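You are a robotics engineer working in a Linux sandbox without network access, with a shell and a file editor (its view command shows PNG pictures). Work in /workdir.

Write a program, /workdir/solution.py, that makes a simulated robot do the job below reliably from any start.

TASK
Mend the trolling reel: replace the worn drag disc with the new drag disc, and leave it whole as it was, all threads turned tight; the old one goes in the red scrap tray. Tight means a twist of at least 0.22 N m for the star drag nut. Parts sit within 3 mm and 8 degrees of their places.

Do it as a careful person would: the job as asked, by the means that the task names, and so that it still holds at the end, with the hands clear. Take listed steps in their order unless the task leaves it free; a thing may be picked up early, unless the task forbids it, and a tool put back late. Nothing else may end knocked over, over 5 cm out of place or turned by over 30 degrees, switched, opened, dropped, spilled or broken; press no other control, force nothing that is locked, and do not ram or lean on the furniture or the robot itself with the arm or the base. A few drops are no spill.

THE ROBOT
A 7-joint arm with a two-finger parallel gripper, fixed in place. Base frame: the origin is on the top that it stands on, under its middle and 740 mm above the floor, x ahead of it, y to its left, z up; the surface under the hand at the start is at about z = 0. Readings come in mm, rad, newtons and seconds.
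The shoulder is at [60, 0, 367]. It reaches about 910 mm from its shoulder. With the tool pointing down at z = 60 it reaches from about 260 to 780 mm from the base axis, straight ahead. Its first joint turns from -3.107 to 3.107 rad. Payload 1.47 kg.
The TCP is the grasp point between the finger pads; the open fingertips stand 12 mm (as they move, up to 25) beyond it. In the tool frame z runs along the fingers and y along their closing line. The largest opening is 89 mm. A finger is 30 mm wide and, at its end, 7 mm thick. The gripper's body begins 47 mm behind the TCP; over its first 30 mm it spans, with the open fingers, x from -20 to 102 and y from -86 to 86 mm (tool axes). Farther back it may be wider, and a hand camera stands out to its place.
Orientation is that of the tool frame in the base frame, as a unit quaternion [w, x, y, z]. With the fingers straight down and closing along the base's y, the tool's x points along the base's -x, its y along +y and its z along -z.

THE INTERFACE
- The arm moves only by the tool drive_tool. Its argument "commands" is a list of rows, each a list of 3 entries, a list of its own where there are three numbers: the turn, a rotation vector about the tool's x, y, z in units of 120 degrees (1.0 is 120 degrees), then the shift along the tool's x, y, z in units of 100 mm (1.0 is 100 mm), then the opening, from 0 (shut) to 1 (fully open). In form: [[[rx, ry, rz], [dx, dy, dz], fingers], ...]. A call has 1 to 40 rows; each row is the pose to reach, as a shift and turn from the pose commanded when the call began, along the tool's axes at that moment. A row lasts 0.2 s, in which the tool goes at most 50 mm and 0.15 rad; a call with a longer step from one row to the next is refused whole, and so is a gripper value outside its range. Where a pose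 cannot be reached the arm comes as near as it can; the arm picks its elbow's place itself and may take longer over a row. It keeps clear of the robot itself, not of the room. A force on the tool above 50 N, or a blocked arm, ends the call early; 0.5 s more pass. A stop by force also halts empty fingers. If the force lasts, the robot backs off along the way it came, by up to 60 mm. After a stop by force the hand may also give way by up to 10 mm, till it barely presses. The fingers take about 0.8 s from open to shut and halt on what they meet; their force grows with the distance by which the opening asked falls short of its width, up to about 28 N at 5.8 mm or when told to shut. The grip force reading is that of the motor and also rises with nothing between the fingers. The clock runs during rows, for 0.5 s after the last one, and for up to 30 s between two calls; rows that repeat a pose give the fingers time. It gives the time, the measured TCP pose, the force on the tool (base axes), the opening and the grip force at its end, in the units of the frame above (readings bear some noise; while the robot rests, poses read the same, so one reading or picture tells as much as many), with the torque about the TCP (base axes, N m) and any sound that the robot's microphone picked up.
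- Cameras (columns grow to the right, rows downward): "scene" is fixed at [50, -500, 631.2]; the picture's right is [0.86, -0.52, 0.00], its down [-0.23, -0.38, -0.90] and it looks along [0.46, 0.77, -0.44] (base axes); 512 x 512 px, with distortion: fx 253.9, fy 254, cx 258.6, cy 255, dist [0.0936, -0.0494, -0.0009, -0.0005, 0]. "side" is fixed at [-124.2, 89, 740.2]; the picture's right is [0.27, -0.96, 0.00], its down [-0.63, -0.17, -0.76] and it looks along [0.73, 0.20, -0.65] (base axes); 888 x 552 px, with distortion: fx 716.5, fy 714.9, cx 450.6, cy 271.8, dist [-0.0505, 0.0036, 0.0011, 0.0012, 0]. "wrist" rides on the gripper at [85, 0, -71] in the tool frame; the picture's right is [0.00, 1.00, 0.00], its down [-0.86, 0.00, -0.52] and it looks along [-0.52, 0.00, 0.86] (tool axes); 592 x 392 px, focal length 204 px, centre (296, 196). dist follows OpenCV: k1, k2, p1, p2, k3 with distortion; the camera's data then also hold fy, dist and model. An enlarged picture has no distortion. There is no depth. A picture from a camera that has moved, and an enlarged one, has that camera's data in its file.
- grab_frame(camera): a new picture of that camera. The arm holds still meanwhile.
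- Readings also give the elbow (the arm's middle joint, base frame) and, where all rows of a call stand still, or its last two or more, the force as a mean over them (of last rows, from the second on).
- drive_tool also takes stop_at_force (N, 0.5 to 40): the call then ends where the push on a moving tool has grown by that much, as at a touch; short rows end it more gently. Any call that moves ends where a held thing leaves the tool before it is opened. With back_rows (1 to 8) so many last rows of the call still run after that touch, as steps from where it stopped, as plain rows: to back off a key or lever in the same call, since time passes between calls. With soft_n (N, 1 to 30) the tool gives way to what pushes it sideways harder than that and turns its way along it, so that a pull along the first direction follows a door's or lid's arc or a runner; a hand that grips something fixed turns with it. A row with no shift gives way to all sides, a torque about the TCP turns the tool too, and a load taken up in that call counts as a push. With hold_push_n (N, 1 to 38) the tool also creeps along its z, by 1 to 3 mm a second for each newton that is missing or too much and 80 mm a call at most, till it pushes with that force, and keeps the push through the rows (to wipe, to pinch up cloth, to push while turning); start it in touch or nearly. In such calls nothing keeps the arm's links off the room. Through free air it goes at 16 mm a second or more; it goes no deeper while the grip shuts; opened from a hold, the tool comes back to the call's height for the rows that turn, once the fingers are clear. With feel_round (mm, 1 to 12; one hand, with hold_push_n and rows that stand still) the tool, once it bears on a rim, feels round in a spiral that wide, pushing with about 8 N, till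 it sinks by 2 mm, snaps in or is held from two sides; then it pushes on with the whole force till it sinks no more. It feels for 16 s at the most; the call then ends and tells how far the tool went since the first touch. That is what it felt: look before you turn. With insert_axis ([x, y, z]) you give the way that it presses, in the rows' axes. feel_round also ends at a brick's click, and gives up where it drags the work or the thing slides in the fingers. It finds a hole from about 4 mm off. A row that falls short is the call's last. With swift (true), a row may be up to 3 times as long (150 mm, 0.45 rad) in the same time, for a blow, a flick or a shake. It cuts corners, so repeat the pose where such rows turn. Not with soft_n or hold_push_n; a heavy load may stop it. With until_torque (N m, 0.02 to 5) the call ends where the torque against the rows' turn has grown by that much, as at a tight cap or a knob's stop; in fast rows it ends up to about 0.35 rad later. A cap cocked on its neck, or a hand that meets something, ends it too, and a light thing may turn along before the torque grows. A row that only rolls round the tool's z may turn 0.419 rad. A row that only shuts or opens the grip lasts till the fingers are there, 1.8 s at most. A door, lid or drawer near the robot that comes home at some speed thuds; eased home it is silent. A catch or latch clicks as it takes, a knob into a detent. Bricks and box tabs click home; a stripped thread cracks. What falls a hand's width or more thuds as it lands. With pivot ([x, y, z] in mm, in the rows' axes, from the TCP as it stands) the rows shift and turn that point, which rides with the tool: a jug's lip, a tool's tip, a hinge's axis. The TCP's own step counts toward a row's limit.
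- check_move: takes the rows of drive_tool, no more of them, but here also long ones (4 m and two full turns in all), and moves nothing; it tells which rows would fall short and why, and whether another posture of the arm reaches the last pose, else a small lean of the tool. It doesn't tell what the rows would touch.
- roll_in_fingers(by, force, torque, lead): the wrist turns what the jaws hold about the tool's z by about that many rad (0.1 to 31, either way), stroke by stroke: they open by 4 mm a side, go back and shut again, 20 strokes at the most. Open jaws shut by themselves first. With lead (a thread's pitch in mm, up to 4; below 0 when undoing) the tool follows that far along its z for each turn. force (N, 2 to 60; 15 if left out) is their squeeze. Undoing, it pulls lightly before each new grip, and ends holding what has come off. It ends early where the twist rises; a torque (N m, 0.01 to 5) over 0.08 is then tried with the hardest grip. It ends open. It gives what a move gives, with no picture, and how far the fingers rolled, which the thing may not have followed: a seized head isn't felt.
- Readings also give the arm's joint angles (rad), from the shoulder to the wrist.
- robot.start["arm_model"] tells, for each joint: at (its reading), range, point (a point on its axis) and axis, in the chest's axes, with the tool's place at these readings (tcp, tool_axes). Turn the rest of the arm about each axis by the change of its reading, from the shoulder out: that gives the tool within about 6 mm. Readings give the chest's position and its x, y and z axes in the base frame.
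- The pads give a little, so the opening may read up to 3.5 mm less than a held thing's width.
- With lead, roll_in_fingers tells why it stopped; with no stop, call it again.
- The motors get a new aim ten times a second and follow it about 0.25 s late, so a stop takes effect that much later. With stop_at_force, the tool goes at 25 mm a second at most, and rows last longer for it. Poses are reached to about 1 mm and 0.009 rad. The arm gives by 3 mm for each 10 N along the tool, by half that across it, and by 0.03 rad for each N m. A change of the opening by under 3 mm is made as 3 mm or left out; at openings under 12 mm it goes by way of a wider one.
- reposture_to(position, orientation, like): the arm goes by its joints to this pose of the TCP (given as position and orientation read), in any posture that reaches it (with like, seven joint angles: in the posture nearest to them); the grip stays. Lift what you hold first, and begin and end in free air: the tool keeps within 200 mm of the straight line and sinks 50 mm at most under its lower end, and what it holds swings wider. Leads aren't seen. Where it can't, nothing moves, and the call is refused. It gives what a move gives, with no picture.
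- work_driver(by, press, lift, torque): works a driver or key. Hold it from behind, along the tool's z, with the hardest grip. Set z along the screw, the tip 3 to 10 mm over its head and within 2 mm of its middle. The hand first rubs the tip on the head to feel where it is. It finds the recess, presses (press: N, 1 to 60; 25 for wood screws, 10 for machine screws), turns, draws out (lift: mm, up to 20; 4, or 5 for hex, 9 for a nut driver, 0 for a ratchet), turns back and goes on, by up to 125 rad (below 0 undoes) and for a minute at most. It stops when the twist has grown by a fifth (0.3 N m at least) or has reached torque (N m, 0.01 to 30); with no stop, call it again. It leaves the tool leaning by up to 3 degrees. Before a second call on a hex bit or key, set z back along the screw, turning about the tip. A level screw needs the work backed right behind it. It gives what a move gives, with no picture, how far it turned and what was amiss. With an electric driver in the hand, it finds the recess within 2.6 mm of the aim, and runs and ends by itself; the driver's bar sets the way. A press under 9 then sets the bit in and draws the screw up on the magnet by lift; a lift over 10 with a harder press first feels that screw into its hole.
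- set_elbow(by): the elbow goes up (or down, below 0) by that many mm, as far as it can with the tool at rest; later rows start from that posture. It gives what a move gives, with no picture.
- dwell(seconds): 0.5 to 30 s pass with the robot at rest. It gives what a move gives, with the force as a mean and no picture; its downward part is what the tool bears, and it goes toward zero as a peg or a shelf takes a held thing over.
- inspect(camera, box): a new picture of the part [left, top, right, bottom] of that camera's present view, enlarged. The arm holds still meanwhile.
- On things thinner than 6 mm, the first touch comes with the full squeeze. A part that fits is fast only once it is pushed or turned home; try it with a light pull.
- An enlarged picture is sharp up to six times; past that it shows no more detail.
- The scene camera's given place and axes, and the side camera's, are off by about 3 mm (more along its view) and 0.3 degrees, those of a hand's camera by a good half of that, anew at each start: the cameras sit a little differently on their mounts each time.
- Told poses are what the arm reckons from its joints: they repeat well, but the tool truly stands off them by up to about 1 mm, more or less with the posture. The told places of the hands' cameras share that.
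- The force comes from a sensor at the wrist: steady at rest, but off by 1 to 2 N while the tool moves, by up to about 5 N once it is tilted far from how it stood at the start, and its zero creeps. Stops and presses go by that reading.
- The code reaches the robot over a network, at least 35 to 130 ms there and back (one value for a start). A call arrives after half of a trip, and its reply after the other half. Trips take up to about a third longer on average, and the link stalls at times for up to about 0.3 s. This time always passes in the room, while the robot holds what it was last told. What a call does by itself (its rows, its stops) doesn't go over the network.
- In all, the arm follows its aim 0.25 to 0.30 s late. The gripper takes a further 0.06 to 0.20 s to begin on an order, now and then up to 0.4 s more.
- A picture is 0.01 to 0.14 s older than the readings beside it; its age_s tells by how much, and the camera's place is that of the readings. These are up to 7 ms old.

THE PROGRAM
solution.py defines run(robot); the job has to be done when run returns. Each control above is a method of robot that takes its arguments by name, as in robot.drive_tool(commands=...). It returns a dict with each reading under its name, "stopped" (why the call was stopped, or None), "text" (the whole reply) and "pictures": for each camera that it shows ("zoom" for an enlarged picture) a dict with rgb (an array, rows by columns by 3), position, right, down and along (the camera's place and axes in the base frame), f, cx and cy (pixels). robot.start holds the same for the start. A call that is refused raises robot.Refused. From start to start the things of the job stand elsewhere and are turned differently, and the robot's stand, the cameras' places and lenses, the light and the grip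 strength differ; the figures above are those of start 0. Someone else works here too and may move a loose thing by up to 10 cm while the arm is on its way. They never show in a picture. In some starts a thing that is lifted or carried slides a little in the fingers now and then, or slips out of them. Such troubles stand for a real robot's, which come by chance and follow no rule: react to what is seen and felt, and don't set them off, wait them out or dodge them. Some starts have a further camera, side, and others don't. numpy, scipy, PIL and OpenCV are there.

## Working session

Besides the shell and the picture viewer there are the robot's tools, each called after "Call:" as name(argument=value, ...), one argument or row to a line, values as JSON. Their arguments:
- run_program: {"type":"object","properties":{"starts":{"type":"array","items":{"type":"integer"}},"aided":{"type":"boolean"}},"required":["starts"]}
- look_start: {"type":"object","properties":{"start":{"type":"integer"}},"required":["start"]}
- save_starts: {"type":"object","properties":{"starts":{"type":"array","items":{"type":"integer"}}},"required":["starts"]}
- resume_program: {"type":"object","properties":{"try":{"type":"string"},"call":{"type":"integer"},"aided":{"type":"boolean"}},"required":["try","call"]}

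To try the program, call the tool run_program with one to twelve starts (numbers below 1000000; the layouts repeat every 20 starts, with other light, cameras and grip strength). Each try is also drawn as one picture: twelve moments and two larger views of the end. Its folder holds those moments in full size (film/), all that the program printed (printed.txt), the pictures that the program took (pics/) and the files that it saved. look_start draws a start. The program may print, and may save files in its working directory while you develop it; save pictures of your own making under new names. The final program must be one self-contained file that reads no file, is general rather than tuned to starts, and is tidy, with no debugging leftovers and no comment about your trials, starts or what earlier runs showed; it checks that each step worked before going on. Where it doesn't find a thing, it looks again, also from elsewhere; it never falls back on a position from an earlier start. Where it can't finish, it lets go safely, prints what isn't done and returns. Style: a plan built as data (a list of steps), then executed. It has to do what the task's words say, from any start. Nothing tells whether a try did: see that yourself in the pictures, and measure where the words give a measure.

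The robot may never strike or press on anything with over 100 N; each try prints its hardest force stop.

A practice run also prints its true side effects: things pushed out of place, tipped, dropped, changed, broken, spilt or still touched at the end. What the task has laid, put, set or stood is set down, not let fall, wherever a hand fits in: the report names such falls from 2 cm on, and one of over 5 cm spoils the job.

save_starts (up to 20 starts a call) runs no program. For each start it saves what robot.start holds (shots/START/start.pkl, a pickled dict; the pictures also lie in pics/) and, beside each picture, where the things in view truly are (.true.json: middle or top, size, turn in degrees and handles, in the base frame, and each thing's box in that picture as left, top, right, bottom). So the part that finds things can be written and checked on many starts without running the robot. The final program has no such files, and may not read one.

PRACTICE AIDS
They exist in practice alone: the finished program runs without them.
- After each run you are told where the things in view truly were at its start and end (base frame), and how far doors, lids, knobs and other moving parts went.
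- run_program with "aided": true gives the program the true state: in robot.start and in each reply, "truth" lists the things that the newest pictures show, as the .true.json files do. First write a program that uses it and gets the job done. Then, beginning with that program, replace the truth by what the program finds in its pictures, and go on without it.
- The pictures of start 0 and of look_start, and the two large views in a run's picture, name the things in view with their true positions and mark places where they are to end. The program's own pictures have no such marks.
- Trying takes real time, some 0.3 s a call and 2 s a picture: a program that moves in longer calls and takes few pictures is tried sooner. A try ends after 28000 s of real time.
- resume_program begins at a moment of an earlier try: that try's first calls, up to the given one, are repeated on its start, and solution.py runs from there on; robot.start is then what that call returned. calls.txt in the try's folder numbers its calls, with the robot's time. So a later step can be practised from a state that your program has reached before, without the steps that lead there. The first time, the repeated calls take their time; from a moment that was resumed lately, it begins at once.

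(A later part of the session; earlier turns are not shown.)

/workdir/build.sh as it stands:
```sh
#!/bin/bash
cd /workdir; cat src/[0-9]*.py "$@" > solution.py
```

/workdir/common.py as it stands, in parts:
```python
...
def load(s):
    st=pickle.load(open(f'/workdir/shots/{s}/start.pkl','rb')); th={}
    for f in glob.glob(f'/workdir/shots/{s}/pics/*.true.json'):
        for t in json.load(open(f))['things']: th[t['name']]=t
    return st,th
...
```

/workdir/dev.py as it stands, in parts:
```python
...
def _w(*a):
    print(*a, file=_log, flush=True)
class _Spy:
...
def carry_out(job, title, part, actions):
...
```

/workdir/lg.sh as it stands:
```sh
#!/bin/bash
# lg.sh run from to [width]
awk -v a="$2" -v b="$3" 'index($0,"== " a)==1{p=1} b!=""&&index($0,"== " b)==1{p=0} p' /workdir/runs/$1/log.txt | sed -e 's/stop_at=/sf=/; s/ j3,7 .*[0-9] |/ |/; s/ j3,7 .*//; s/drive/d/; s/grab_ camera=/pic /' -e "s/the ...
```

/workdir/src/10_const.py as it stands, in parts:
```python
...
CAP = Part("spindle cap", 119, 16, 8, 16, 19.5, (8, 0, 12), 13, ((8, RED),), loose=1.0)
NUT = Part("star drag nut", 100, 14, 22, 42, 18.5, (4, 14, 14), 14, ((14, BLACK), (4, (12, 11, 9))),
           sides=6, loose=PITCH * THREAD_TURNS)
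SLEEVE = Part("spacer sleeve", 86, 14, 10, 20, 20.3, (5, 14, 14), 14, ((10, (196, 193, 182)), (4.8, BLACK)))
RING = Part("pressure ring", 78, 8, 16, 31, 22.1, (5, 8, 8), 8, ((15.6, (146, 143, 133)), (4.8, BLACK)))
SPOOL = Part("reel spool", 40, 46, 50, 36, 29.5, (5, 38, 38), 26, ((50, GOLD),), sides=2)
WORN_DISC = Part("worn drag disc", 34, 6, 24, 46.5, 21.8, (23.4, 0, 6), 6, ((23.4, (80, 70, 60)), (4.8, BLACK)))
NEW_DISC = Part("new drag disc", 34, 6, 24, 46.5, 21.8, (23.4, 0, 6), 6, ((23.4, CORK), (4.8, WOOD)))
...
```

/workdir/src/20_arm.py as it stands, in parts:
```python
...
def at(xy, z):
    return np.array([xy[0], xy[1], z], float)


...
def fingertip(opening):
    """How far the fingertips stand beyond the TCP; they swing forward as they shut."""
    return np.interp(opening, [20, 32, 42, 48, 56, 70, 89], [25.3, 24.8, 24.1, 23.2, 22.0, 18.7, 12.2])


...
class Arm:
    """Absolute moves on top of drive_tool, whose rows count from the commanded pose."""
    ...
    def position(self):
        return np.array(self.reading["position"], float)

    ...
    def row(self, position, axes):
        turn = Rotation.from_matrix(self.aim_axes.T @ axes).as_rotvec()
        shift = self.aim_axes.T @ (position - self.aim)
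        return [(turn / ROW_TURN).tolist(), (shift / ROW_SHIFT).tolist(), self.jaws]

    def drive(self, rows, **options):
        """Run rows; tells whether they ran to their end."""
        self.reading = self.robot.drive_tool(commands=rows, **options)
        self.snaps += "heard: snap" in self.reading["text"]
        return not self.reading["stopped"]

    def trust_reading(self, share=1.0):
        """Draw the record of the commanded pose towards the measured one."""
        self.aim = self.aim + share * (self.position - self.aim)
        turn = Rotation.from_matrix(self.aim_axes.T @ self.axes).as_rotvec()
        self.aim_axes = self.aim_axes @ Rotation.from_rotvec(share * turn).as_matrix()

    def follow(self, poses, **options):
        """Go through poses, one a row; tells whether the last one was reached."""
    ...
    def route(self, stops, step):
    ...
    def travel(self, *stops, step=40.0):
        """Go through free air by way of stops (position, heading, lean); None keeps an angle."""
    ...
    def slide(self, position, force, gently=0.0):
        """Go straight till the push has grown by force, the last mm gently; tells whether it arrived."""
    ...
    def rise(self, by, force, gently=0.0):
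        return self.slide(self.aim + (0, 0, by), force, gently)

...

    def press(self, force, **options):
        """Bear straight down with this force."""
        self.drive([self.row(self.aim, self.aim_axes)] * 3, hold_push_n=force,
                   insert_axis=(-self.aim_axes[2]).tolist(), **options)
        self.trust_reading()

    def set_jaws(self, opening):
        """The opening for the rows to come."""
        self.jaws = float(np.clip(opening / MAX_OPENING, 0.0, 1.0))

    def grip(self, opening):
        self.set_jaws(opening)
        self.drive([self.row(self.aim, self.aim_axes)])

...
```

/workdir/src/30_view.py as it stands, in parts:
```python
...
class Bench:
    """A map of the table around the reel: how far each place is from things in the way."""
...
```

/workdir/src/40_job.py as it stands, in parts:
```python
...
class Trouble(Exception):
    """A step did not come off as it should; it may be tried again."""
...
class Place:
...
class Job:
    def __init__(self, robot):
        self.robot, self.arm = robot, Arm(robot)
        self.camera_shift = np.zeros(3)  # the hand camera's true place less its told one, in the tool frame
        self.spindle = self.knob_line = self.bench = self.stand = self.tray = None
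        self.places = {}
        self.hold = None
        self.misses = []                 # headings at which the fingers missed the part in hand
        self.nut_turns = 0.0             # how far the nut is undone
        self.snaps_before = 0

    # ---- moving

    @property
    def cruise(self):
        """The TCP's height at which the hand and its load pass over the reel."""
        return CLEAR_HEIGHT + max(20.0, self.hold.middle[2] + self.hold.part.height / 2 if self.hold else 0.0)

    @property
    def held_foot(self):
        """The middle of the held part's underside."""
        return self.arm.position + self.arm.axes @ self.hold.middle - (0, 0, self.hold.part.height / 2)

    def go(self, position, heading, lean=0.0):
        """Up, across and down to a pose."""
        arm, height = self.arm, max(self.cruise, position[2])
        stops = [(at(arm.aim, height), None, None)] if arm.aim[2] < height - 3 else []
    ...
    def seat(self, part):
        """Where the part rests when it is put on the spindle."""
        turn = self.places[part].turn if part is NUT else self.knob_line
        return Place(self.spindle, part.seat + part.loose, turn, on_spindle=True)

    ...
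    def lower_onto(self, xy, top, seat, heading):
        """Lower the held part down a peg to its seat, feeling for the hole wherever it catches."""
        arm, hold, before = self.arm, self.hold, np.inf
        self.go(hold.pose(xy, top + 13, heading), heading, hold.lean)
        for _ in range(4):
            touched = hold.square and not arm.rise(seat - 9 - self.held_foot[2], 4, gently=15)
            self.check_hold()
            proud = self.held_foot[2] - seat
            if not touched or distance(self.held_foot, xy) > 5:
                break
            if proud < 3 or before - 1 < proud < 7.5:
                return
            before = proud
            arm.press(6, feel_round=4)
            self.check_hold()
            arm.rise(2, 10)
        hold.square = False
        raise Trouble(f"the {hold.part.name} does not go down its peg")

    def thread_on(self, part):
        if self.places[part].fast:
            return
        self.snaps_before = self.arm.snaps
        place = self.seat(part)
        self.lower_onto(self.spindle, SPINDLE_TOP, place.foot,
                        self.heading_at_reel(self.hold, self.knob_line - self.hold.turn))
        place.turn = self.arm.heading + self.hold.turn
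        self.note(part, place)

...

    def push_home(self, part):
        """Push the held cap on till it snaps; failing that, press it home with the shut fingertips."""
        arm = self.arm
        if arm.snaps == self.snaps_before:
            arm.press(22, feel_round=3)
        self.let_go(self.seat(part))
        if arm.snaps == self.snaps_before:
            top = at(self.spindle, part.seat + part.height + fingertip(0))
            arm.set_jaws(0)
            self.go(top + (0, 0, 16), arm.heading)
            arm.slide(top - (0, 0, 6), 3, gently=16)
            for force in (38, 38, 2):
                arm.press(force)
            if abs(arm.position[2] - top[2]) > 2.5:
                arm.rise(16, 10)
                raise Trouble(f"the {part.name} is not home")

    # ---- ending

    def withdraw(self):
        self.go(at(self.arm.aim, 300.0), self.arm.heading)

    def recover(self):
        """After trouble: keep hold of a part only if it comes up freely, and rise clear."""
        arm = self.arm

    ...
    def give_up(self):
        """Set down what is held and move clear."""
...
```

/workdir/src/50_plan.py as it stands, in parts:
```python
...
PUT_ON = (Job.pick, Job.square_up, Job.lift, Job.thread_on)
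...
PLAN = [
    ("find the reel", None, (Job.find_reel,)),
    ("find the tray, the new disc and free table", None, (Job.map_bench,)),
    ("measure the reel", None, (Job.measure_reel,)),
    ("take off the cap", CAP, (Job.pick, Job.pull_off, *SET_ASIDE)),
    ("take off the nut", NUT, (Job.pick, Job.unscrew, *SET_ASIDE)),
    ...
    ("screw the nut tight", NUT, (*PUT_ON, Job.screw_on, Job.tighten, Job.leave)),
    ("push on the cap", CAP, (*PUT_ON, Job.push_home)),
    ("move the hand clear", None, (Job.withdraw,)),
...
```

```bash
cd /workdir && ./lg.sh 024_start44 "push on" "move the" 330 | grep -v "pic wrist" | tail -14; for s in 40 41 42 43 45 46 47 48 49 50 51; do echo -n "$s: "; ./lg.sh 024_start$s "push on" "move the" 400 | grep -E "hold_pu|snap" | sed 's/.*\(hold_pu=[0-9]*\).* p\(\[[^]]*\]\) F\(\[[^]]*\]\).*w[0-9.]*\( | heard: snap\)\?.*/\1 \2 \3\4/' | tr '\n' ';'; echo; done;  ./lg.sh 024_start43 "screw the" "push on" 260 | grep -v "pic wrist" | head -32
```

```text
 263 d9 sf=4 t523 p[426.7,40.1,27.3] F[-0.1,-0.2,-0.2] Tz0.00 w30.4
 264 d1  t524 p[426.7,40.1,27.3] F[0.1,0.0,0.0] Tz0.00 w16.0
 265 d3 sf=10 t525 p[427.0,39.0,42.0] F[-0.2,0.0,-0.3] Tz0.00 w16.0
 266 d13  t528 p[331.3,183.9,167.5] F[-0.1,-0.1,0.1] Tz0.01 w16.0
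 267 d13 sf=4 t530 p[330.7,184.8,146.7] F[-0.3,-0.1,1.0] Tz0.01 w16.0 | stop 9: force; [line]
 268 d1  t531 p[330.8,184.8,146.7] F[0.0,-0.2,0.1] Tz0.00 w16.0
 269 d3 hold_pu=22 feel_ro=3 t538 p[330.2,185.6,147.0] F[0.0,-0.8,0.8] Tz0.00 w16.0 | the tool went since the first touch: [-0.9,0.6,0.3] / stop 3: it sank and bears again,or is held from two sides; [meas]
 270 d1  t539 p[330.2,185.6,146.8] F[0.0,-0.1,-0.2] Tz0.00 w30.0
 271 d2  t540 p[329.9,185.6,165.0] F[0.2,-0.1,0.1] Tz0.00 w30.0
 272 d4  t542 p[330.2,184.4,175.4] F[0.1,-0.1,-0.2] Tz0.00 w0.0
 273 d13 sf=3 t544 p[330.7,184.3,160.1] F[0.0,-0.4,0.8] Tz0.00 w0.0 | stop 11: force; [line]
 274 d3 hold_pu=38 t546 p[331.9,185.3,158.8] F[-1.6,-1.2,5.0] Tz0.01 w0.0 | heard: snap / stops so far: 1,the hardest at 52 N / stop 3: the force on the tool passed its limit at 52 N (the readings are from after the stop); [meas]
 275 d3 hold_pu=38 t547 p[332.7,186.2,158.9] F[-1.6,-1.3,5.1] Tz0.01 w0.0 | stops so far: 2,the hardest at 52 N / stop 3: the force on the tool passed its limit at 52 N (the readings are from after the stop); [meas]
 276 d3 hold_pu=2 t548 p[332.6,186.2,159.1] F[0.0,0.1,0.1] Tz0.00 w0.0 | stops so far: 2,the hardest at 52 N
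40: hold_pu=22 [380.6,284.4,146.6] [0.4,-0.2,-0.2];
41: hold_pu=22 [330.4,284.5,146.0] [-0.3,0.0,-1.2];
42: hold_pu=6 [284.9,-329.3,147.4] [0.6,-0.3,0.2];hold_pu=22 [284.1,-329.6,145.9] [1.2,-0.4,0.0];
43: hold_pu=22 [284.3,-331.1,146.2] [-0.8,-0.4,1.4];
45: hold_pu=22 [380.6,284.5,145.6] [-0.5,-0.7,0.8];
46: hold_pu=6 [101.3,505.5,147.7] [0.6,-0.6,1.1];hold_pu=22 [102.5,505.4,147.6] [-0.3,-1.2,1.3];hold_pu=38 [100.9,508.5,158.6] [-0.9,-13.1,30.9];hold_pu=38 [100.8,508.7,158.5] [-1.6,-17.4,38.8];hold_pu=2 [101.0,506.2,158.6] [0.7,-0.4,0.3];
47: hold_pu=22 [331.1,283.6,147.5] [0.4,-0.8,1.7];hold_pu=38 [331.3,285.3,157.9] [-9.4,-11.5,37.0] | heard: snap;hold_pu=38 [331.3,285.3,157.9] [-9.0,-9.4,35.3];hold_pu=2 [330.4,283.4,158.5] [0.8,-0.5,0.3];
48: hold_pu=22 [329.9,185.2,145.1] [0.1,0.0,-0.3];
49: hold_pu=22 [329.6,234.7,146.2] [-0.5,0.0,1.5];
50: hold_pu=6 [285.7,569.3,147.1] [-0.8,-0.1,0.4];hold_pu=22 [285.6,568.8,146.9] [-0.5,-0.5,0.8];hold_pu=38 [286.1,572.2,159.1] [-6.4,-11.7,26.6];hold_pu=38 [286.2,572.3,159.0] [-8.6,-16.8,37.4];hold_pu=2 [285.6,570.6,158.7] [-1.3,0.6,2.3];
51: hold_pu=22 [330.1,284.4,145.5] [0.2,0.8,0.3];
== screw the nut tight
 224 d7  t444 p[60.7,-304.8,165.0] F[-0.2,-0.3,-0.2] Tz0.00 w88.8
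   SPOT star drag nut 0.85 [ 102. -361.] 0.0
   FOUND star drag nut [ 100.4 -361.7] foot 0.0 turn -21
   HEADING -81 (bearing -84) [ 0.   0.  18.5]
 226 d9  t447 p[99.8,-362.1,53.3] F[-0.4,0.0,-0.2] Tz0.01 w56.0
 227 d9 sf=4 t449 p[100.5,-362.0,25.3] F[-0.3,-0.2,0.0] Tz0.00 w56.0
 228 d1  t451 p[100.5,-362.0,25.5] F[-0.5,-0.1,0.2] Tz0.00 w42.0
 229 d3 sf=10 t452 p[100.9,-362.1,40.6] F[-0.4,-0.2,-0.2] Tz0.00 w42.0
 230 d13  t455 p[284.9,-330.4,164.7] F[-0.3,-0.2,0.0] Tz0.01 w37.2
 231 d1  t456 p[284.7,-330.4,164.7] F[-0.3,-0.1,0.0] Tz0.01 w37.6
 232 d1  t457 p[284.8,-330.4,164.7] F[-0.2,-0.1,0.0] Tz0.01 w37.6
!! TROUBLE the star drag nut does not go down its peg
 234 d2 sf=15 t458 p[285.2,-330.0,170.6] F[-0.3,-0.1,-0.3] Tz0.01 w37.6
 235 d1  t459 p[285.1,-330.2,170.5] F[-0.2,-0.1,-0.3] Tz0.01 w37.6
   HEADING -84 (bearing -84) [ 0.   0.  18.5]
 236 d10  t461 p[101.1,-363.0,56.0] F[-0.4,-0.2,-0.1] Tz0.01 w37.6
 237 d1  t462 p[101.1,-362.9,55.9] F[-0.3,-0.1,-0.1] Tz0.01 w37.6
 238 d24 sf=3 t466 p[100.7,-362.7,19.7] F[-0.2,0.2,0.7] Tz0.00 w37.6 | stop 17: force; [line]
 239 d1  t467 p[100.7,-362.7,19.7] F[-0.1,-0.1,0.4] Tz-0.01 w37.6
 240 d1  t468 p[100.4,-363.2,20.3] F[-0.3,0.8,3.4] Tz0.00 w56.8
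 241 d5  t470 p[101.0,-362.2,164.5] F[-0.4,-0.1,-0.1] Tz0.00 w56.0
 242 d6  t472 p[60.9,-305.8,164.9] F[-0.3,-0.2,-0.1] Tz0.00 w88.8
   SPOT star drag nut 0.81 [  92. -363.] 0.0
   FOUND star drag nut [  89.5 -364.4] foot 0.0 turn -24
   HEADING -84 (bearing -85) [ 0.   0.  18.5]
 244 d10  t475 p[90.3,-364.8,53.4] F[-0.4,0.1,-0.1] Tz0.00 w56.0
 245 d9 sf=4 t477 p[89.5,-364.5,25.8] F[-0.3,0.0,-0.1] Tz0.00 w56.0
 246 d1  t479 p[89.4,-364.6,25.9] F[-0.2,0.1,0.2] Tz0.00 w42.0
 247 d3 sf=10 t480 p[89.3,-364.1,40.4] F[-0.3,0.0,-0.1] Tz0.00 w42.0
 248 d13  t483 p[284.6,-330.3,165.3] F[-0.5,0.1,-0.3] Tz0.00 w42.0
 249 d16 sf=4 t486 p[284.9,-329.9,133.1] F[-0.2,-0.1,0.2] Tz0.03 w42.0 | stop 12: force; [line]
```

```bash
cd /workdir && for s in 46 50 42 47 40; do echo "--- $s"; ./lg.sh 024_start$s "push on" "move the" 300 | grep -v "pic wrist" | tail -n +10; done; grep -c "heard: snap" runs/024_start*/log.txt | tr '\n' ' '
```

```text
--- 46
 279 d13  t560 p[100.6,505.9,167.5] F[-0.1,0.0,-0.2] Tz0.00 w16.1
 280 d13 sf=4 t561 p[101.0,506.2,153.9] F[0.4,-0.2,-0.3] Tz-0.01 w16.1 | stop 5: force; [line]
 281 d1  t562 p[101.0,506.1,153.9] F[0.4,0.0,-0.3] Tz-0.01 w16.1
 282 d3 hold_pu=6 feel_ro=4 t565 p[101.3,505.5,147.7] F[0.6,-0.6,1.1] Tz0.00 w16.1 | the tool went since the first touch: [0.4,-0.8,-6.4] / stop 3: it sank and bears again,or is held from two sides; [meas]
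 283 d1  t566 p[101.3,505.8,147.7] F[0.2,-0.5,0.3] Tz0.00 w16.1
 284 d1 sf=10 t567 p[101.2,505.7,149.6] F[0.3,-0.1,-0.2] Tz-0.01 w16.1
 285 d8 sf=4 t568 p[101.4,506.0,147.7] F[0.4,-0.4,0.1] Tz0.00 w16.1 | stop 4: force; [line]
 286 d1  t569 p[101.4,506.0,147.7] F[0.2,-0.5,0.0] Tz0.00 w16.1
 287 d3 hold_pu=22 feel_ro=3 t578 p[102.5,505.4,147.6] F[-0.3,-1.2,1.3] Tz-0.01 w16.1 | the tool went since the first touch: [0.9,-0.7,0.0] / stop 3: it sank and bears again,or is held from two sides; [meas]
 288 d1  t579 p[102.5,505.4,147.5] F[0.1,-0.3,-0.2] Tz-0.01 w29.9
 289 d2  t580 p[102.7,505.6,164.2] F[0.3,-0.2,-0.3] Tz-0.01 w29.9
 290 d4  t582 p[101.5,506.4,176.7] F[0.0,-0.2,-0.4] Tz-0.02 w0.0
 291 d13 sf=3 t585 p[101.6,506.4,160.1] F[0.2,-0.5,0.1] Tz0.00 w0.0 | stop 12: force; [line]
 292 d3 hold_pu=38 t586 p[100.9,508.5,158.6] F[-0.9,-13.1,30.9] Tz-0.01 w0.0
 293 d3 hold_pu=38 t587 p[100.8,508.7,158.5] F[-1.6,-17.4,38.8] Tz-0.01 w0.0
 294 d3 hold_pu=2 t588 p[101.0,506.2,158.6] F[0.7,-0.4,0.3] Tz-0.01 w0.0
--- 50
 268 d13  t514 p[285.6,570.0,167.8] F[-0.6,0.1,-0.2] Tz-0.01 w16.1
 269 d13 sf=4 t516 p[286.0,569.5,153.3] F[-1.0,-0.2,0.1] Tz0.00 w16.1 | stop 5: force; [line]
 270 d1  t517 p[286.0,569.5,153.4] F[-1.0,-0.2,0.1] Tz0.00 w16.1
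 271 d3 hold_pu=6 feel_ro=4 t519 p[285.7,569.3,147.1] F[-0.8,-0.1,0.4] Tz0.00 w16.1 | the tool went since the first touch: [-0.3,-0.6,-6.2] / stop 3: it sank and bears again,or is held from two sides; [meas]
 272 d1  t520 p[285.7,569.6,147.2] F[-0.3,-0.3,0.2] Tz0.00 w16.1
 273 d1 sf=10 t521 p[285.4,569.3,149.1] F[-0.6,0.1,-0.2] Tz0.00 w16.1
 274 d8 sf=4 t522 p[285.6,569.4,147.1] F[-0.5,-0.1,-0.1] Tz0.00 w16.1 | stop 5: force; [line]
 275 d1  t523 p[285.6,569.4,147.1] F[-0.7,0.1,-0.2] Tz0.00 w16.1
 276 d3 hold_pu=22 feel_ro=3 t531 p[285.6,568.8,146.9] F[-0.5,-0.5,0.8] Tz0.00 w16.1 | the tool went since the first touch: [0.0,-0.9,0.0] / stop 3: it sank and bears again,or is held from two sides; [meas]
 277 d1  t532 p[285.6,568.8,146.8] F[-0.4,0.2,-0.2] Tz0.00 w29.9
 278 d2  t533 p[285.8,569.3,164.8] F[-0.6,0.1,-0.2] Tz0.00 w29.9
 279 d4  t534 p[285.9,569.2,175.9] F[-0.5,0.1,-0.1] Tz-0.01 w0.0
 280 d13 sf=3 t537 p[284.9,570.4,160.2] F[-0.6,0.0,0.2] Tz0.00 w0.0 | stop 11: force; [line]
 281 d3 hold_pu=38 t538 p[286.1,572.2,159.1] F[-6.4,-11.7,26.6] Tz0.01 w0.0
 282 d3 hold_pu=38 t540 p[286.2,572.3,159.0] F[-8.6,-16.8,37.4] Tz0.01 w0.0
 283 d3 hold_pu=2 t541 p[285.6,570.6,158.7] F[-1.3,0.6,2.3] Tz-0.01 w0.0
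--- 42
 259 d13  t520 p[286.1,-330.4,167.7] F[0.6,0.1,-0.3] Tz0.01 w16.0
 260 d13 sf=4 t522 p[285.9,-329.8,153.2] F[0.6,0.3,-0.4] Tz0.01 w16.0 | stop 5: force; [line]
 261 d1  t523 p[285.9,-329.9,153.2] F[0.6,0.5,-0.5] Tz0.01 w16.0
 262 d3 hold_pu=6 feel_ro=4 t530 p[284.9,-329.3,147.4] F[0.6,-0.3,0.2] Tz0.01 w16.0 | the tool went since the first touch: [-0.9,1.0,0.2] / stop 3: it sank and bears again,or is held from two sides; [meas]
 263 d1  t531 p[285.0,-329.3,147.4] F[0.5,-0.1,0.2] Tz0.00 w16.0
 264 d1 sf=10 t532 p[284.8,-329.1,149.3] F[0.6,0.4,-0.6] Tz0.00 w16.0
 265 d8 sf=4 t533 p[284.9,-329.3,147.6] F[0.4,0.3,-0.4] Tz0.01 w16.0 | stop 3: force; [line]
 266 d1  t534 p[284.9,-329.4,147.7] F[0.5,0.3,-0.6] Tz0.01 w16.0
 267 d3 hold_pu=22 feel_ro=3 t542 p[284.1,-329.6,145.9] F[1.2,-0.4,0.0] Tz0.01 w16.0 | the tool went since the first touch: [-1.3,0.1,-1.2] / heard: snap / stop 3: it sank and bears again,or is held from two sides; [meas]
 268 d1  t543 p[284.1,-329.6,145.8] F[0.5,0.1,-0.3] Tz0.00 w30.0
 269 d2  t544 p[283.8,-329.8,164.8] F[0.4,0.1,-0.4] Tz-0.01 w30.0
--- 47
 260 d13  t510 p[330.8,284.2,167.7] F[0.8,-0.5,-0.2] Tz0.01 w15.9
 261 d13 sf=4 t512 p[330.4,283.8,147.4] F[1.0,-0.4,0.2] Tz0.01 w15.9 | stop 9: force; [line]
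 262 d1  t513 p[330.4,283.8,147.4] F[0.9,-0.5,0.1] Tz0.01 w15.9
 263 d3 hold_pu=22 feel_ro=3 t521 p[331.1,283.6,147.5] F[0.4,-0.8,1.7] Tz0.00 w15.9 | the tool went since the first touch: [0.2,-0.8,0.1] / stop 3: it sank and bears again,or is held from two sides; [meas]
 264 d1  t522 p[331.1,283.6,147.4] F[0.8,-0.7,-0.3] Tz0.01 w30.0
 265 d2  t523 p[330.8,284.1,164.5] F[0.8,-0.5,-0.3] Tz0.00 w30.0
 266 d4  t525 p[330.4,284.2,176.0] F[0.8,-0.5,-0.4] Tz0.00 w0.0
 267 d13 sf=3 t528 p[330.6,284.2,159.4] F[1.0,-0.6,0.2] Tz0.00 w0.0 | stop 11: force; [line]
 268 d3 hold_pu=38 t529 p[331.3,285.3,157.9] F[-9.4,-11.5,37.0] Tz0.01 w0.0 | heard: snap
 269 d3 hold_pu=38 t530 p[331.3,285.3,157.9] F[-9.0,-9.4,35.3] Tz0.00 w0.0
 270 d3 hold_pu=2 t531 p[330.4,283.4,158.5] F[0.8,-0.5,0.3] Tz0.01 w0.0
--- 40
 274 d13  t535 p[380.9,285.2,166.8] F[0.2,0.0,0.1] Tz0.01 w15.9
 275 d13 sf=4 t537 p[380.8,285.5,147.9] F[0.1,-0.3,0.8] Tz0.02 w15.9 | stop 10: force; [line]
 276 d1  t538 p[380.9,285.5,147.9] F[0.1,-0.2,0.5] Tz0.01 w15.9
 277 d3 hold_pu=22 feel_ro=3 t547 p[380.6,284.4,146.6] F[0.4,-0.2,-0.2] Tz0.03 w15.9 | the tool went since the first touch: [-0.3,-1.2,-1.2] / heard: snap / stop 3: it sank and bears again,or is held from two sides; [meas]
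 278 d1  t548 p[380.6,284.4,146.6] F[0.4,-0.2,-0.1] Tz0.02 w30.0
 279 d2  t549 p[380.2,284.7,164.6] F[0.5,-0.2,-0.2] Tz0.01 w30.0
runs/024_start40/log.txt:1 runs/024_start41/log.txt:1 runs/024_start42/log.txt:1 runs/024_start43/log.txt:1 runs/024_start44/log.txt:1 runs/024_start45/log.txt:1 runs/024_start46/log.txt:0 runs/024_start47/log.txt:1 runs/024_start48/log.txt:1 runs/024_start49/log.txt:1 runs/024_start50/log.txt:0 runs/024_start51/log.txt:1 
```

```bash
cd /workdir && tail -5 runs/024_start46/calls.txt | cut -c1-200; cat > capt.py <<'E'

def run(robot):
    r = _Spy(robot)
    arm = Arm(r)
    def pic(tag):
        o = r.grab_frame(camera="wrist")
        print(tag, [(t["centre"], t["tilt"]) for t in o["truth"] if t["name"] == "spindle cap"])
    xy = arm.position[:2].copy()
    arm.set_jaws(30)
    arm.travel((at(xy, 185), None, None)); arm.grip(30); pic("before")
    xy = np.array([101.6, 505.8])
    arm.travel((at(xy, 165), None, None))
    arm.slide(at(xy, 146.6), 4, gently=5)
    arm.grip(0)
    print("pull", arm.rise(6, 4, gently=6), arm.reading["text"][-300:])
    pic("after")
E
./build.sh dev.py capt.py
```

```text
291 584.6 s drive_tool
292 585.8 s drive_tool
293 587.0 s drive_tool
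294 588.2 s drive_tool
295 590.2 s drive_tool
```

Call:
resume_program(
  try="024_start46",
  call=295,
  aided=true,
)

```text
start 46: the program ran to its end; ended at 598 s after 8 calls; force stops 0; side effects: reel cap is still touched; picture: runs/025_start46/film.png
truly, at the start (base frame, mm): new drag disc middle [184.0, 627.0, 17.0], turned 58.0 degrees; reel spool middle [102.0, 506.0, 63.0], turned 45.0 degrees; pressure ring middle [102.0, 506.0, 82.0], turned 45.0 degrees; spacer sleeve middle [102.0, 506.0, 93.0], turned 45.0 degrees; star drag nut middle [102.0, 506.0, 107.0], turned 45.0 degrees; spindle cap middle [102.0, 506.0, 127.0], turned 45.0 degrees; red scrap tray inside top [344.0, 558.0, 4.0], turned 38.0 degrees; red scrap tray middle [344.0, 558.0, 11.0], turned 38.0 degrees
truly, at the end (base frame, mm): new drag disc middle [102.0, 505.0, 37.0], turned 124.0 degrees; reel spool middle [102.0, 506.0, 63.0], turned 45.0 degrees; pressure ring middle [103.0, 506.0, 82.0], turned 45.0 degrees; spacer sleeve middle [102.0, 506.0, 93.0], turned 40.0 degrees; star drag nut middle [102.0, 506.0, 107.0], turned 88.0 degrees; spindle cap middle [102.0, 506.0, 128.0], turned 46.0 degrees; worn drag disc middle [341.0, 562.0, 7.0], turned 130.0 degrees; red scrap tray inside top [344.0, 558.0, 4.0], turned 38.0 degrees; peg stand middle [184.0, 627.0, 12.0], turned 58.0 degrees; leaflet middle [-112.0, 633.0, 133.0], turned 56.0 degrees; red scrap tray middle [344.0, 558.0, 11.0], turned 38.0 degrees
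before [([102.0, 506.0, 126.0], 0)]
pull False s allow a turn about the tool's z of: [2.618, -4.363]
chest position: [0.3, 0.0, 367.1]
chest axes: [[1.0, 0.0, 0.0], [0.0, 1.0, 0.0], [0.0, 0.0, 1.0]]
stopped in row 3: the force on the tool changed by as much as was asked; the commanded pose now lies on the row's line, as far along as the tool got
after [([102.0, 506.0, 128.0], 0)]
```

```bash
cd /workdir && cut -c1-260 runs/025_start46/log.txt; for s in 40 44; do ./lg.sh 024_start$s "take off the cap" "take off the nut" 200 | head -6; done; grep -h "spindle cap" -A12 runs/025_start46/truth_008.json | python -c "
import sys,json
for t in json.load(sys.stdin):
    if t['name']=='spindle cap': print(t)"
```

```text
   1 drive4  t592 p[101.4,506.7,184.2] F[0.2,-0.4,-0.3] Tz-0.01 w29.9 j3,7 0.4 0.8
   2 drive1  t592 p[101.5,506.8,184.6] F[0.4,-0.5,-0.3] Tz-0.01 w29.9 j3,7 0.4 0.8
   3 grab_ camera=wrist | new  [102,505,37] y124 t0; spool [102,506,63] y45 t0; ring [103,506,82] y45 t0; sleeve [102,506,93] y40 t0; nut [102,506,107] y88 t0; cap [102,506,126] y46 t0; stand [184,627,12] y58 t0; tray [344,558,11] y38 t0
   4 drive2  t594 p[101.9,506.0,164.6] F[0.3,-0.1,-0.3] Tz-0.01 w29.9 j3,7 0.4 0.8
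   5 drive7 stop_at=4 t596 p[101.6,506.2,146.7] F[0.2,-0.2,-0.4] Tz-0.01 w29.9 j3,7 0.3 0.9
   6 drive1  t597 p[101.6,506.4,146.8] F[0.2,-0.2,-0.2] Tz-0.01 w16.1 j3,7 0.3 0.9
   7 drive4 stop_at=4 t598 p[101.8,506.1,147.9] F[0.1,-0.7,0.3] Tz-0.01 w16.1 j3,7 0.3 0.9 | stopped in row 3: the force on the tool changed by as much as was asked; the commanded pose now lies on the row's line,as far along as the tool got
   8 grab_ camera=wrist | new  [102,505,37] y124 t0; spool [102,506,63] y45 t0; ring [103,506,82] y45 t0; sleeve [102,506,93] y40 t0; nut [102,506,107] y88 t0; cap [102,506,128] y46 t0; stand [184,627,12] y58 t0; tray [344,558,11] y38 t0
== take off the cap
  17 d24  t41 p[380.9,285.2,164.2] F[0.0,-0.7,0.3] Tz0.01 w29.6
  18 d7 sf=4 t43 p[381.2,285.2,146.4] F[-0.2,-0.2,0.3] Tz0.01 w29.6
  19 d1  t44 p[381.1,285.1,146.4] F[-0.2,-0.5,0.4] Tz0.02 w15.9
  20 d15 sf=40 t48 p[380.8,284.9,168.3] F[0.1,0.0,-0.1] Tz0.01 w15.9 | heard: pop
  21 d1 sf=10 t49 p[381.0,284.8,172.6] F[0.0,-0.1,-0.2] Tz0.00 w15.9
== take off the cap
  17 d23  t41 p[330.5,183.6,165.2] F[-0.1,0.1,0.1] Tz0.01 w29.6
  18 d7 sf=4 t43 p[330.3,183.7,146.1] F[-0.2,-0.4,0.0] Tz0.00 w29.6
  19 d1  t44 p[330.7,184.8,146.5] F[-0.2,2.4,-0.3] Tz0.01 w16.0
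  20 d15 sf=40 t48 p[330.6,183.9,168.8] F[-0.1,-0.1,0.1] Tz0.00 w16.0 | heard: pop
  21 d1 sf=10 t48 p[330.4,184.0,172.8] F[-0.1,-0.4,-0.3] Tz-0.01 w16.0
{'name': 'spindle cap', 'centre': [102.0, 506.0, 128.0], 'size': [16.0, 16.0, 16.0], 'yaw': 46.0, 'tilt': 0, 'foot_top_z': [120.0, 136.0]}
```

```bash
cd /workdir && cat > capt.py <<'E'

def run(robot):
    r = _Spy(robot)
    arm = Arm(r)
    def pic(tag):
        o = r.grab_frame(camera="wrist")
        c = [t for t in o["truth"] if t["name"] == "spindle cap"]
        return c[0]["centre"] if c else None
    arm.set_jaws(30)
    arm.travel((at(arm.position, 185), None, None)); arm.grip(30)
    xy = np.array(pic("before")[:2])
    arm.travel((at(xy, 165), None, None))
    arm.slide(at(xy, 146.6), 4, gently=5)
    arm.grip(0)
    out = []
    for k in range(12):
        arm.follow([(arm.aim + (0, 0, 1.0), arm.aim_axes)] * 2)
        t = arm.reading["text"]
        f = arm.reading["wrist_force"][2]; z = arm.position[2]
        out.append("z%.1f F%.1f cap%s %s" % (z, f, pic("")[2], [l for l in t.split("\n") if "heard" in l] or ""))
    print("; ".join(out))
E
./build.sh dev.py capt.py; tail -1 runs/024_start40/calls.txt runs/024_start50/calls.txt
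```

```text
tail: option used in invalid context -- 1
```

Call:
resume_program(
  try="024_start46",
  call=295,
  aided=true,
)

```text
start 46: the program ran to its end; ended at 609 s after 30 calls; force stops 0; side effects: reel cap is still touched; picture: runs/026_start46/film.png
truly, at the start (base frame, mm): new drag disc middle [184.0, 627.0, 17.0], turned 58.0 degrees; reel spool middle [102.0, 506.0, 63.0], turned 45.0 degrees; pressure ring middle [102.0, 506.0, 82.0], turned 45.0 degrees; spacer sleeve middle [102.0, 506.0, 93.0], turned 45.0 degrees; star drag nut middle [102.0, 506.0, 107.0], turned 45.0 degrees; spindle cap middle [102.0, 506.0, 127.0], turned 45.0 degrees; red scrap tray inside top [344.0, 558.0, 4.0], turned 38.0 degrees; red scrap tray middle [344.0, 558.0, 11.0], turned 38.0 degrees
truly, at the end (base frame, mm): reel spool middle [102.0, 506.0, 63.0], turned 45.0 degrees; pressure ring middle [103.0, 506.0, 82.0], turned 45.0 degrees; spacer sleeve middle [102.0, 506.0, 93.0], turned 40.0 degrees; star drag nut middle [102.0, 506.0, 107.0], turned 88.0 degrees; spindle cap middle [103.0, 506.0, 138.0], turned 46.0 degrees; worn drag disc middle [341.0, 562.0, 7.0], turned 130.0 degrees; red scrap tray inside top [344.0, 558.0, 4.0], turned 38.0 degrees; peg stand middle [184.0, 627.0, 12.0], turned 58.0 degrees; leaflet middle [-112.0, 633.0, 133.0], turned 56.0 degrees; red scrap tray middle [344.0, 558.0, 11.0], turned 38.0 degrees
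z147.7 F0.7 cap128.0 ; z148.6 F-0.3 cap129.0 ; z149.6 F-0.4 cap130.0 ; z150.6 F-0.5 cap131.0 ; z151.3 F-0.3 cap132.0 ; z152.3 F-0.3 cap133.0 ; z153.5 F0.0 cap134.0 ; z154.4 F-0.5 cap135.0 ; z155.5 F-0.3 cap136.0 ; z156.4 F-0.2 cap137.0 ; z157.5 F-0.3 cap138.0 ; z158.2 F-0.3 cap138.0
```

Call:
resume_program(
  try="024_start40",
  call=280,
  aided=true,
)

```text
start 40: the program ran to its end; ended at 570 s after 30 calls; force stops 0; side effects: reel cap is still touched; picture: runs/027_start40/film.png
truly, at the start (base frame, mm): new drag disc middle [502.0, 216.0, 17.0], turned -30.0 degrees; reel spool middle [380.0, 285.0, 63.0], turned 0.0 degrees; pressure ring middle [380.0, 285.0, 82.0], turned 0.0 degrees; spacer sleeve middle [380.0, 285.0, 93.0], turned 0.0 degrees; star drag nut middle [380.0, 285.0, 107.0], turned 0.0 degrees; spindle cap middle [380.0, 285.0, 127.0], turned 0.0 degrees; red scrap tray inside top [692.0, 269.0, 4.0], turned -23.0 degrees; peg stand middle [502.0, 216.0, 12.0], turned -30.0 degrees; leaflet middle [480.0, 503.0, 133.0], turned -16.0 degrees
truly, at the end (base frame, mm): new drag disc middle [380.0, 285.0, 37.0], turned -76.0 degrees; reel spool middle [380.0, 285.0, 63.0], turned 0.0 degrees; pressure ring middle [380.0, 285.0, 82.0], turned 0.0 degrees; spacer sleeve middle [380.0, 285.0, 93.0], turned 0.0 degrees; star drag nut middle [380.0, 285.0, 107.0], turned 50.0 degrees; spindle cap middle [380.0, 285.0, 138.0], turned 0.0 degrees; worn drag disc middle [694.0, 273.0, 7.0], turned 114.0 degrees; red scrap tray inside top [692.0, 269.0, 4.0], turned -23.0 degrees; peg stand middle [502.0, 216.0, 12.0], turned -30.0 degrees; leaflet middle [480.0, 503.0, 133.0], turned -16.0 degrees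; red scrap tray middle [692.0, 269.0, 11.0], turned -23.0 degrees
z146.5 F-0.2 cap127.0 ; z146.5 F-2.9 cap127.0 ; z146.5 F-5.8 cap127.0 ; z146.5 F-8.8 cap127.0 ; z146.5 F-11.6 cap127.0 ; z146.5 F-14.6 cap127.0 ; z153.8 F-0.3 cap134.0 ['heard: pop']; z154.7 F-0.1 cap135.0 ; z155.7 F-0.2 cap135.0 ; z156.5 F-0.2 cap136.0 ; z157.5 F-0.3 cap137.0 ; z158.3 F0.0 cap138.0
```

```bash
cd /workdir && grep drive2 runs/027_start40/log.txt | sed -n 2,9p | cut -c1-90; cat > capt.py <<'E'

def run(robot):
    r = _Spy(robot)
    arm = Arm(r)
    def pic():
        o = r.grab_frame(camera="wrist")
        c = [t for t in o["truth"] if t["name"] == "spindle cap"]
        return (c[0]["centre"], c[0]["tilt"]) if c else None
    xy = arm.position[:2].copy()
    arm.grip(30)
    arm.travel((at(xy, 177), None, None)); arm.grip(0)
    print("rest", pic())
    arm.slide(at(xy, 154), 3, gently=16)
    out = []
    for k in range(11):
        arm.follow([(arm.aim - (0, 0, 1.3), arm.aim_axes)] * 2)
        t = arm.reading["text"]
        out.append("p%s F%s %s" % (arm.reading["position"], arm.reading["wrist_force"], [l for l in t.split("\n") if "heard" in l] or ""))
    print("\n".join(out))
    arm.travel((at(xy, 177), None, None))
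    print("end", pic())
E
./build.sh dev.py capt.py
```

```text
   7 drive2  t558 p[380.5,285.0,146.5] F[1.4,1.1,-0.2] Tz0.03 w15.9 j3,7 0.9 1.0
   9 drive2  t559 p[380.5,285.0,146.5] F[2.3,1.9,-2.9] Tz0.03 w15.9 j3,7 0.9 1.0
  11 drive2  t560 p[380.5,285.0,146.5] F[3.3,2.8,-5.8] Tz0.02 w15.9 j3,7 0.9 1.0
  13 drive2  t561 p[380.5,284.9,146.5] F[4.2,3.4,-8.8] Tz0.03 w15.9 j3,7 0.9 1.0
  15 drive2  t562 p[380.5,284.9,146.5] F[5.2,4.7,-11.6] Tz0.03 w15.9 j3,7 0.9 1.0
  17 drive2  t564 p[380.5,284.9,146.5] F[6.2,5.6,-14.6] Tz0.02 w15.9 j3,7 0.9 1.0
  19 drive2  t565 p[380.7,284.9,153.8] F[0.0,-0.2,-0.3] Tz0.00 w15.9 j3,7 0.9 1.0 | heard:
  21 drive2  t566 p[380.7,285.0,154.7] F[0.3,-0.2,-0.1] Tz0.00 w15.9 j3,7 0.9 1.0
```

Call:
resume_program(
  try="024_start46",
  call=286,
  aided=true,
)

```text
start 46: the program ran to its end; ended at 587 s after 18 calls; force stops 0; side effects: none; picture: runs/028_start46/film.png
truly, at the start (base frame, mm): new drag disc middle [184.0, 627.0, 17.0], turned 58.0 degrees; reel spool middle [102.0, 506.0, 63.0], turned 45.0 degrees; pressure ring middle [102.0, 506.0, 82.0], turned 45.0 degrees; spacer sleeve middle [102.0, 506.0, 93.0], turned 45.0 degrees; star drag nut middle [102.0, 506.0, 107.0], turned 45.0 degrees; spindle cap middle [102.0, 506.0, 127.0], turned 45.0 degrees; red scrap tray inside top [344.0, 558.0, 4.0], turned 38.0 degrees; red scrap tray middle [344.0, 558.0, 11.0], turned 38.0 degrees
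truly, at the end (base frame, mm): new drag disc middle [102.0, 505.0, 37.0], turned 124.0 degrees; reel spool middle [102.0, 506.0, 63.0], turned 45.0 degrees; pressure ring middle [103.0, 506.0, 82.0], turned 45.0 degrees; spacer sleeve middle [102.0, 506.0, 93.0], turned 40.0 degrees; star drag nut middle [102.0, 506.0, 107.0], turned 88.0 degrees; spindle cap middle [102.0, 506.0, 126.0], turned 45.0 degrees; worn drag disc middle [341.0, 562.0, 7.0], turned 130.0 degrees; red scrap tray inside top [344.0, 558.0, 4.0], turned 38.0 degrees; peg stand middle [184.0, 627.0, 12.0], turned 58.0 degrees; leaflet middle [-112.0, 633.0, 133.0], turned 56.0 degrees; red scrap tray middle [344.0, 558.0, 11.0], turned 38.0 degrees
rest ([102.0, 506.0, 128.0], 0)
p[101.8, 506.4, 159.8] F[0.0, -1.0, 2.4] 
p[101.9, 506.6, 159.7] F[0.2, -2.0, 4.3] 
p[101.7, 506.6, 159.7] F[0.6, -3.0, 8.0] 
p[101.7, 506.7, 159.6] F[0.8, -4.1, 9.8] 
p[101.8, 506.8, 159.6] F[0.7, -5.4, 11.7] 
p[101.9, 506.8, 159.5] F[0.0, -4.8, 13.4] 
p[101.9, 507.2, 159.4] F[0.3, -7.8, 17.2] 
p[101.9, 507.5, 159.2] F[-0.3, -7.7, 18.6] 
p[102.0, 507.9, 157.9] F[-0.1, -7.2, 18.1] 
p[101.9, 508.1, 157.8] F[0.3, -7.7, 20.4] 
p[102.0, 508.1, 157.8] F[0.2, -7.9, 22.1] 
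end ([102.0, 506.0, 126.0], 0)
```

Call:
resume_program(
  try="024_start50",
  call=275,
  aided=true,
)

```text
start 50: the program ran to its end; ended at 542 s after 18 calls; force stops 0; side effects: none; picture: runs/029_start50/film.png
truly, at the start (base frame, mm): new drag disc middle [312.0, 344.0, 17.0], turned -107.0 degrees; reel spool middle [285.0, 570.0, 63.0], turned -90.0 degrees; pressure ring middle [285.0, 570.0, 82.0], turned -90.0 degrees; spacer sleeve middle [285.0, 570.0, 93.0], turned -90.0 degrees; star drag nut middle [285.0, 570.0, 107.0], turned -90.0 degrees; spindle cap middle [285.0, 570.0, 127.0], turned -90.0 degrees; red scrap tray inside top [403.0, 227.0, 4.0], turned -94.0 degrees
truly, at the end (base frame, mm): new drag disc middle [285.0, 570.0, 37.0], turned 13.0 degrees; reel spool middle [285.0, 570.0, 63.0], turned -90.0 degrees; pressure ring middle [286.0, 570.0, 82.0], turned -91.0 degrees; spacer sleeve middle [286.0, 570.0, 93.0], turned -90.0 degrees; star drag nut middle [285.0, 570.0, 107.0], turned 21.0 degrees; spindle cap middle [285.0, 570.0, 128.0], turned -97.0 degrees; worn drag disc middle [408.0, 227.0, 7.0], turned 106.0 degrees; red scrap tray inside top [403.0, 227.0, 4.0], turned -94.0 degrees; peg stand middle [312.0, 344.0, 12.0], turned -107.0 degrees; leaflet middle [574.0, 540.0, 133.0], turned -89.0 degrees; red scrap tray middle [403.0, 227.0, 11.0], turned -94.0 degrees
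rest ([286.0, 570.0, 128.0], 0)
p[285.7, 570.1, 160.1] F[-0.4, 0.3, 2.0] 
p[285.7, 570.2, 160.0] F[-0.7, -0.4, 3.9] 
p[285.7, 570.2, 159.9] F[-1.2, -0.9, 6.3] 
p[285.7, 570.3, 159.9] F[-1.5, -1.8, 7.9] 
p[285.9, 570.3, 159.8] F[-1.8, -2.6, 9.6] 
p[285.9, 570.4, 159.8] F[-2.2, -3.4, 11.4] 
p[285.9, 570.6, 159.7] F[-3.3, -5.4, 14.6] 
p[285.9, 570.7, 159.6] F[-3.1, -6.4, 15.9] 
p[285.9, 571.1, 159.6] F[-3.1, -7.2, 17.6] 
p[286.4, 571.6, 159.4] F[-3.3, -6.1, 18.5] 
p[286.7, 571.7, 159.2] F[-3.5, -7.2, 20.1] 
end ([285.0, 570.0, 128.0], 0)
```

```bash
cd /workdir && python - <<'E'
p='src/20_arm.py'; s=open(p).read()
s=s.replace('''    @property
    def twist(self):''','''    @property
    def force(self):
        return np.array(self.reading["wrist_force"], float)

    @property
    def twist(self):''')
s=s.replace('''    def press(self, force, **options):
        """Bear straight down with this force."""
        self.drive([self.row(self.aim, self.aim_axes)] * 3, hold_push_n=force,
                   insert_axis=(-self.aim_axes[2]).tolist(), **options)
        self.trust_reading()
''','''    def feel_for_hole(self):
        """Bear down lightly and feel round till the held thing sinks."""
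        self.drive([self.row(self.aim, self.aim_axes)] * 3, hold_push_n=6, feel_round=4,
                   insert_axis=(-self.aim_axes[2]).tolist())
        self.trust_reading()

    def press_till_snap(self, limit, slack):
        """Push down ever harder and ease off again; tells whether something snapped.

        A loaded arm creeps sideways, so each step also gives way to the sideways force.
        """
        start, snaps, drift = self.aim, self.snaps, np.zeros(2)
        for _ in range(30):
            push = self.force - slack
            if self.snaps > snaps or push[2] > limit:
                break
            drift += 0.05 * push[:2]
            self.follow([(self.aim + at(np.clip(drift + 0.12 * push[:2], -1, 1), -1.3), self.aim_axes)] * 2)
        self.follow(self.route([(start, None, None)], 4.0))
        return self.snaps > snaps
''')
open(p,'w').write(s)
p='src/40_job.py'; s=open(p).read()
a=s.index("    def push_home(self"); b=s.index("    # ---- ending")
s=s[:a]+'''    def push_home(self, part):
        """Press the cap on with the shut fingertips; it is fast only once it has snapped."""
        arm, place = self.arm, self.places[part]
        if place.fast:
            return
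        top = at(self.spindle, place.foot + part.height + fingertip(0))
        arm.set_jaws(0)
        self.go(top + (0, 0, 12), arm.heading)
        slack = arm.force
        place.fast = not arm.slide(top - (0, 0, 4), 3, gently=16) and arm.press_till_snap(42, slack)
        arm.travel((top + (0, 0, 12), None, None))
        if not place.fast:
            raise Trouble(f"the {part.name} did not snap on")

'''+s[b:]
s=s.replace("arm.press(6, feel_round=4)","arm.feel_for_hole()")
s=s.replace('''        self.snaps_before = self.arm.snaps
        place = self.seat(part)
''','''        place, snaps = self.seat(part), self.arm.snaps
''').replace('''        place.turn = self.arm.heading + self.hold.turn
''','''        place.turn, place.fast = self.arm.heading + self.hold.turn, part is CAP and self.arm.snaps > snaps
''').replace("        self.snaps_before = 0\n","")
open(p,'w').write(s)
p='src/50_plan.py'; s=open(p).read()
s=s.replace("(*PUT_ON, Job.push_home)","(*PUT_ON, Job.leave, Job.push_home)")
open(p,'w').write(s)
E
cat > res.py <<'E'


def run(robot):
    import pickle, glob, re
    r = _Spy(robot)
    best = None
    for d in RESUME:
        calls = {int(l.split()[0]): float(l.split()[1]) for l in open("/workdir/runs/%s/calls.txt" % d) if l.split()[0].isdigit()}
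        for f in glob.glob("/workdir/runs/%s/state_*.pkl" % d):
            st = pickle.load(open(f, "rb"))
            e = np.linalg.norm(st["armstate"][0] - np.array(robot.start["position"])) + abs(calls[int(f[-7:-4])] - robot.start["clock"])
            if best is None or e < best[0]: best = (e, f, st, d)
    e, f, st, d = best
    n = int(f[-7:-4]); title = None; last = 0
    for l in open("/workdir/runs/%s/log.txt" % d):
        m = re.match(r"\s*(\d+) ", l)
        if m: last = int(m.group(1))
        if l.startswith("== ") and last == n: title = l[3:].strip()
    _w("resumed", f, round(e, 1), title)
    job = Job(r)
    parts = {p.name: p for p in (CAP, NUT, SLEEVE, RING, SPOOL, WORN_DISC, NEW_DISC)}
    job.places = {parts[k]: Place(**v) for k, v in st.pop("places").items()}
    job.bench = Bench.__new__(Bench); job.bench.__dict__.update(st.pop("bench"))
    job.arm.aim, job.arm.aim_axes, job.arm.jaws = st.pop("armstate")
    job.__dict__.update(st)
    plan = PLAN[[t for t, *_ in PLAN].index(title):][:STEPS]
    for step in plan:
        if not carry_out(job, *step):
            job.give_up(); print("Not done:", step[0]); return
    job.withdraw()
    print("done")
E
cat > cfg.py <<'E'
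RESUME = ["024_start%d" % k for k in range(40, 52)]
STEPS = 20
E
./build.sh dev.py res.py cfg.py; for s in 44 46 47 50; do ls runs/024_start$s/state_* | tail -n1; done
```

```text
runs/024_start44/state_259.pkl
runs/024_start46/state_272.pkl
runs/024_start47/state_253.pkl
runs/024_start50/state_261.pkl
```

Call:
resume_program(
  try="024_start46",
  call=272,
  aided=true,
)

```text
start 46: the program ran to its end; ended at 595 s after 36 calls; force stops 0; side effects: none; picture: runs/030_start46/film.png
truly, at the start (base frame, mm): new drag disc middle [184.0, 627.0, 17.0], turned 58.0 degrees; reel spool middle [102.0, 506.0, 63.0], turned 45.0 degrees; pressure ring middle [102.0, 506.0, 82.0], turned 45.0 degrees; spacer sleeve middle [102.0, 506.0, 93.0], turned 45.0 degrees; star drag nut middle [102.0, 506.0, 107.0], turned 45.0 degrees; spindle cap middle [102.0, 506.0, 127.0], turned 45.0 degrees; red scrap tray inside top [344.0, 558.0, 4.0], turned 38.0 degrees; red scrap tray middle [344.0, 558.0, 11.0], turned 38.0 degrees
truly, at the end (base frame, mm): new drag disc middle [102.0, 505.0, 37.0], turned 124.0 degrees; reel spool middle [102.0, 506.0, 63.0], turned 45.0 degrees; pressure ring middle [103.0, 506.0, 82.0], turned 45.0 degrees; spacer sleeve middle [102.0, 506.0, 93.0], turned 40.0 degrees; star drag nut middle [102.0, 506.0, 107.0], turned 88.0 degrees; spindle cap middle [102.0, 506.0, 127.0], turned 45.0 degrees; red scrap tray inside top [344.0, 558.0, 4.0], turned 38.0 degrees; leaflet middle [-112.0, 633.0, 133.0], turned 56.0 degrees; peg stand middle [184.0, 627.0, 12.0], turned 58.0 degrees; red scrap tray middle [344.0, 558.0, 11.0], turned 38.0 degrees
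done
```

Call:
resume_program(
  try="024_start50",
  call=261,
  aided=true,
)

```text
start 50: the program ran to its end; ended at 552 s after 38 calls; force stops 0; side effects: none; picture: runs/031_start50/film.png
truly, at the start (base frame, mm): new drag disc middle [312.0, 344.0, 17.0], turned -107.0 degrees; reel spool middle [285.0, 570.0, 63.0], turned -90.0 degrees; pressure ring middle [285.0, 570.0, 82.0], turned -90.0 degrees; spacer sleeve middle [285.0, 570.0, 93.0], turned -90.0 degrees; star drag nut middle [285.0, 570.0, 107.0], turned -90.0 degrees; spindle cap middle [285.0, 570.0, 127.0], turned -90.0 degrees; red scrap tray inside top [403.0, 227.0, 4.0], turned -94.0 degrees
truly, at the end (base frame, mm): new drag disc middle [285.0, 570.0, 37.0], turned 13.0 degrees; reel spool middle [285.0, 570.0, 63.0], turned -90.0 degrees; pressure ring middle [286.0, 570.0, 82.0], turned -91.0 degrees; spacer sleeve middle [286.0, 570.0, 93.0], turned -90.0 degrees; star drag nut middle [285.0, 570.0, 107.0], turned 21.0 degrees; spindle cap middle [285.0, 570.0, 127.0], turned -91.0 degrees; worn drag disc middle [408.0, 227.0, 7.0], turned 106.0 degrees; red scrap tray inside top [403.0, 227.0, 4.0], turned -94.0 degrees; leaflet middle [574.0, 540.0, 133.0], turned -89.0 degrees; peg stand middle [312.0, 344.0, 12.0], turned -107.0 degrees
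done
```

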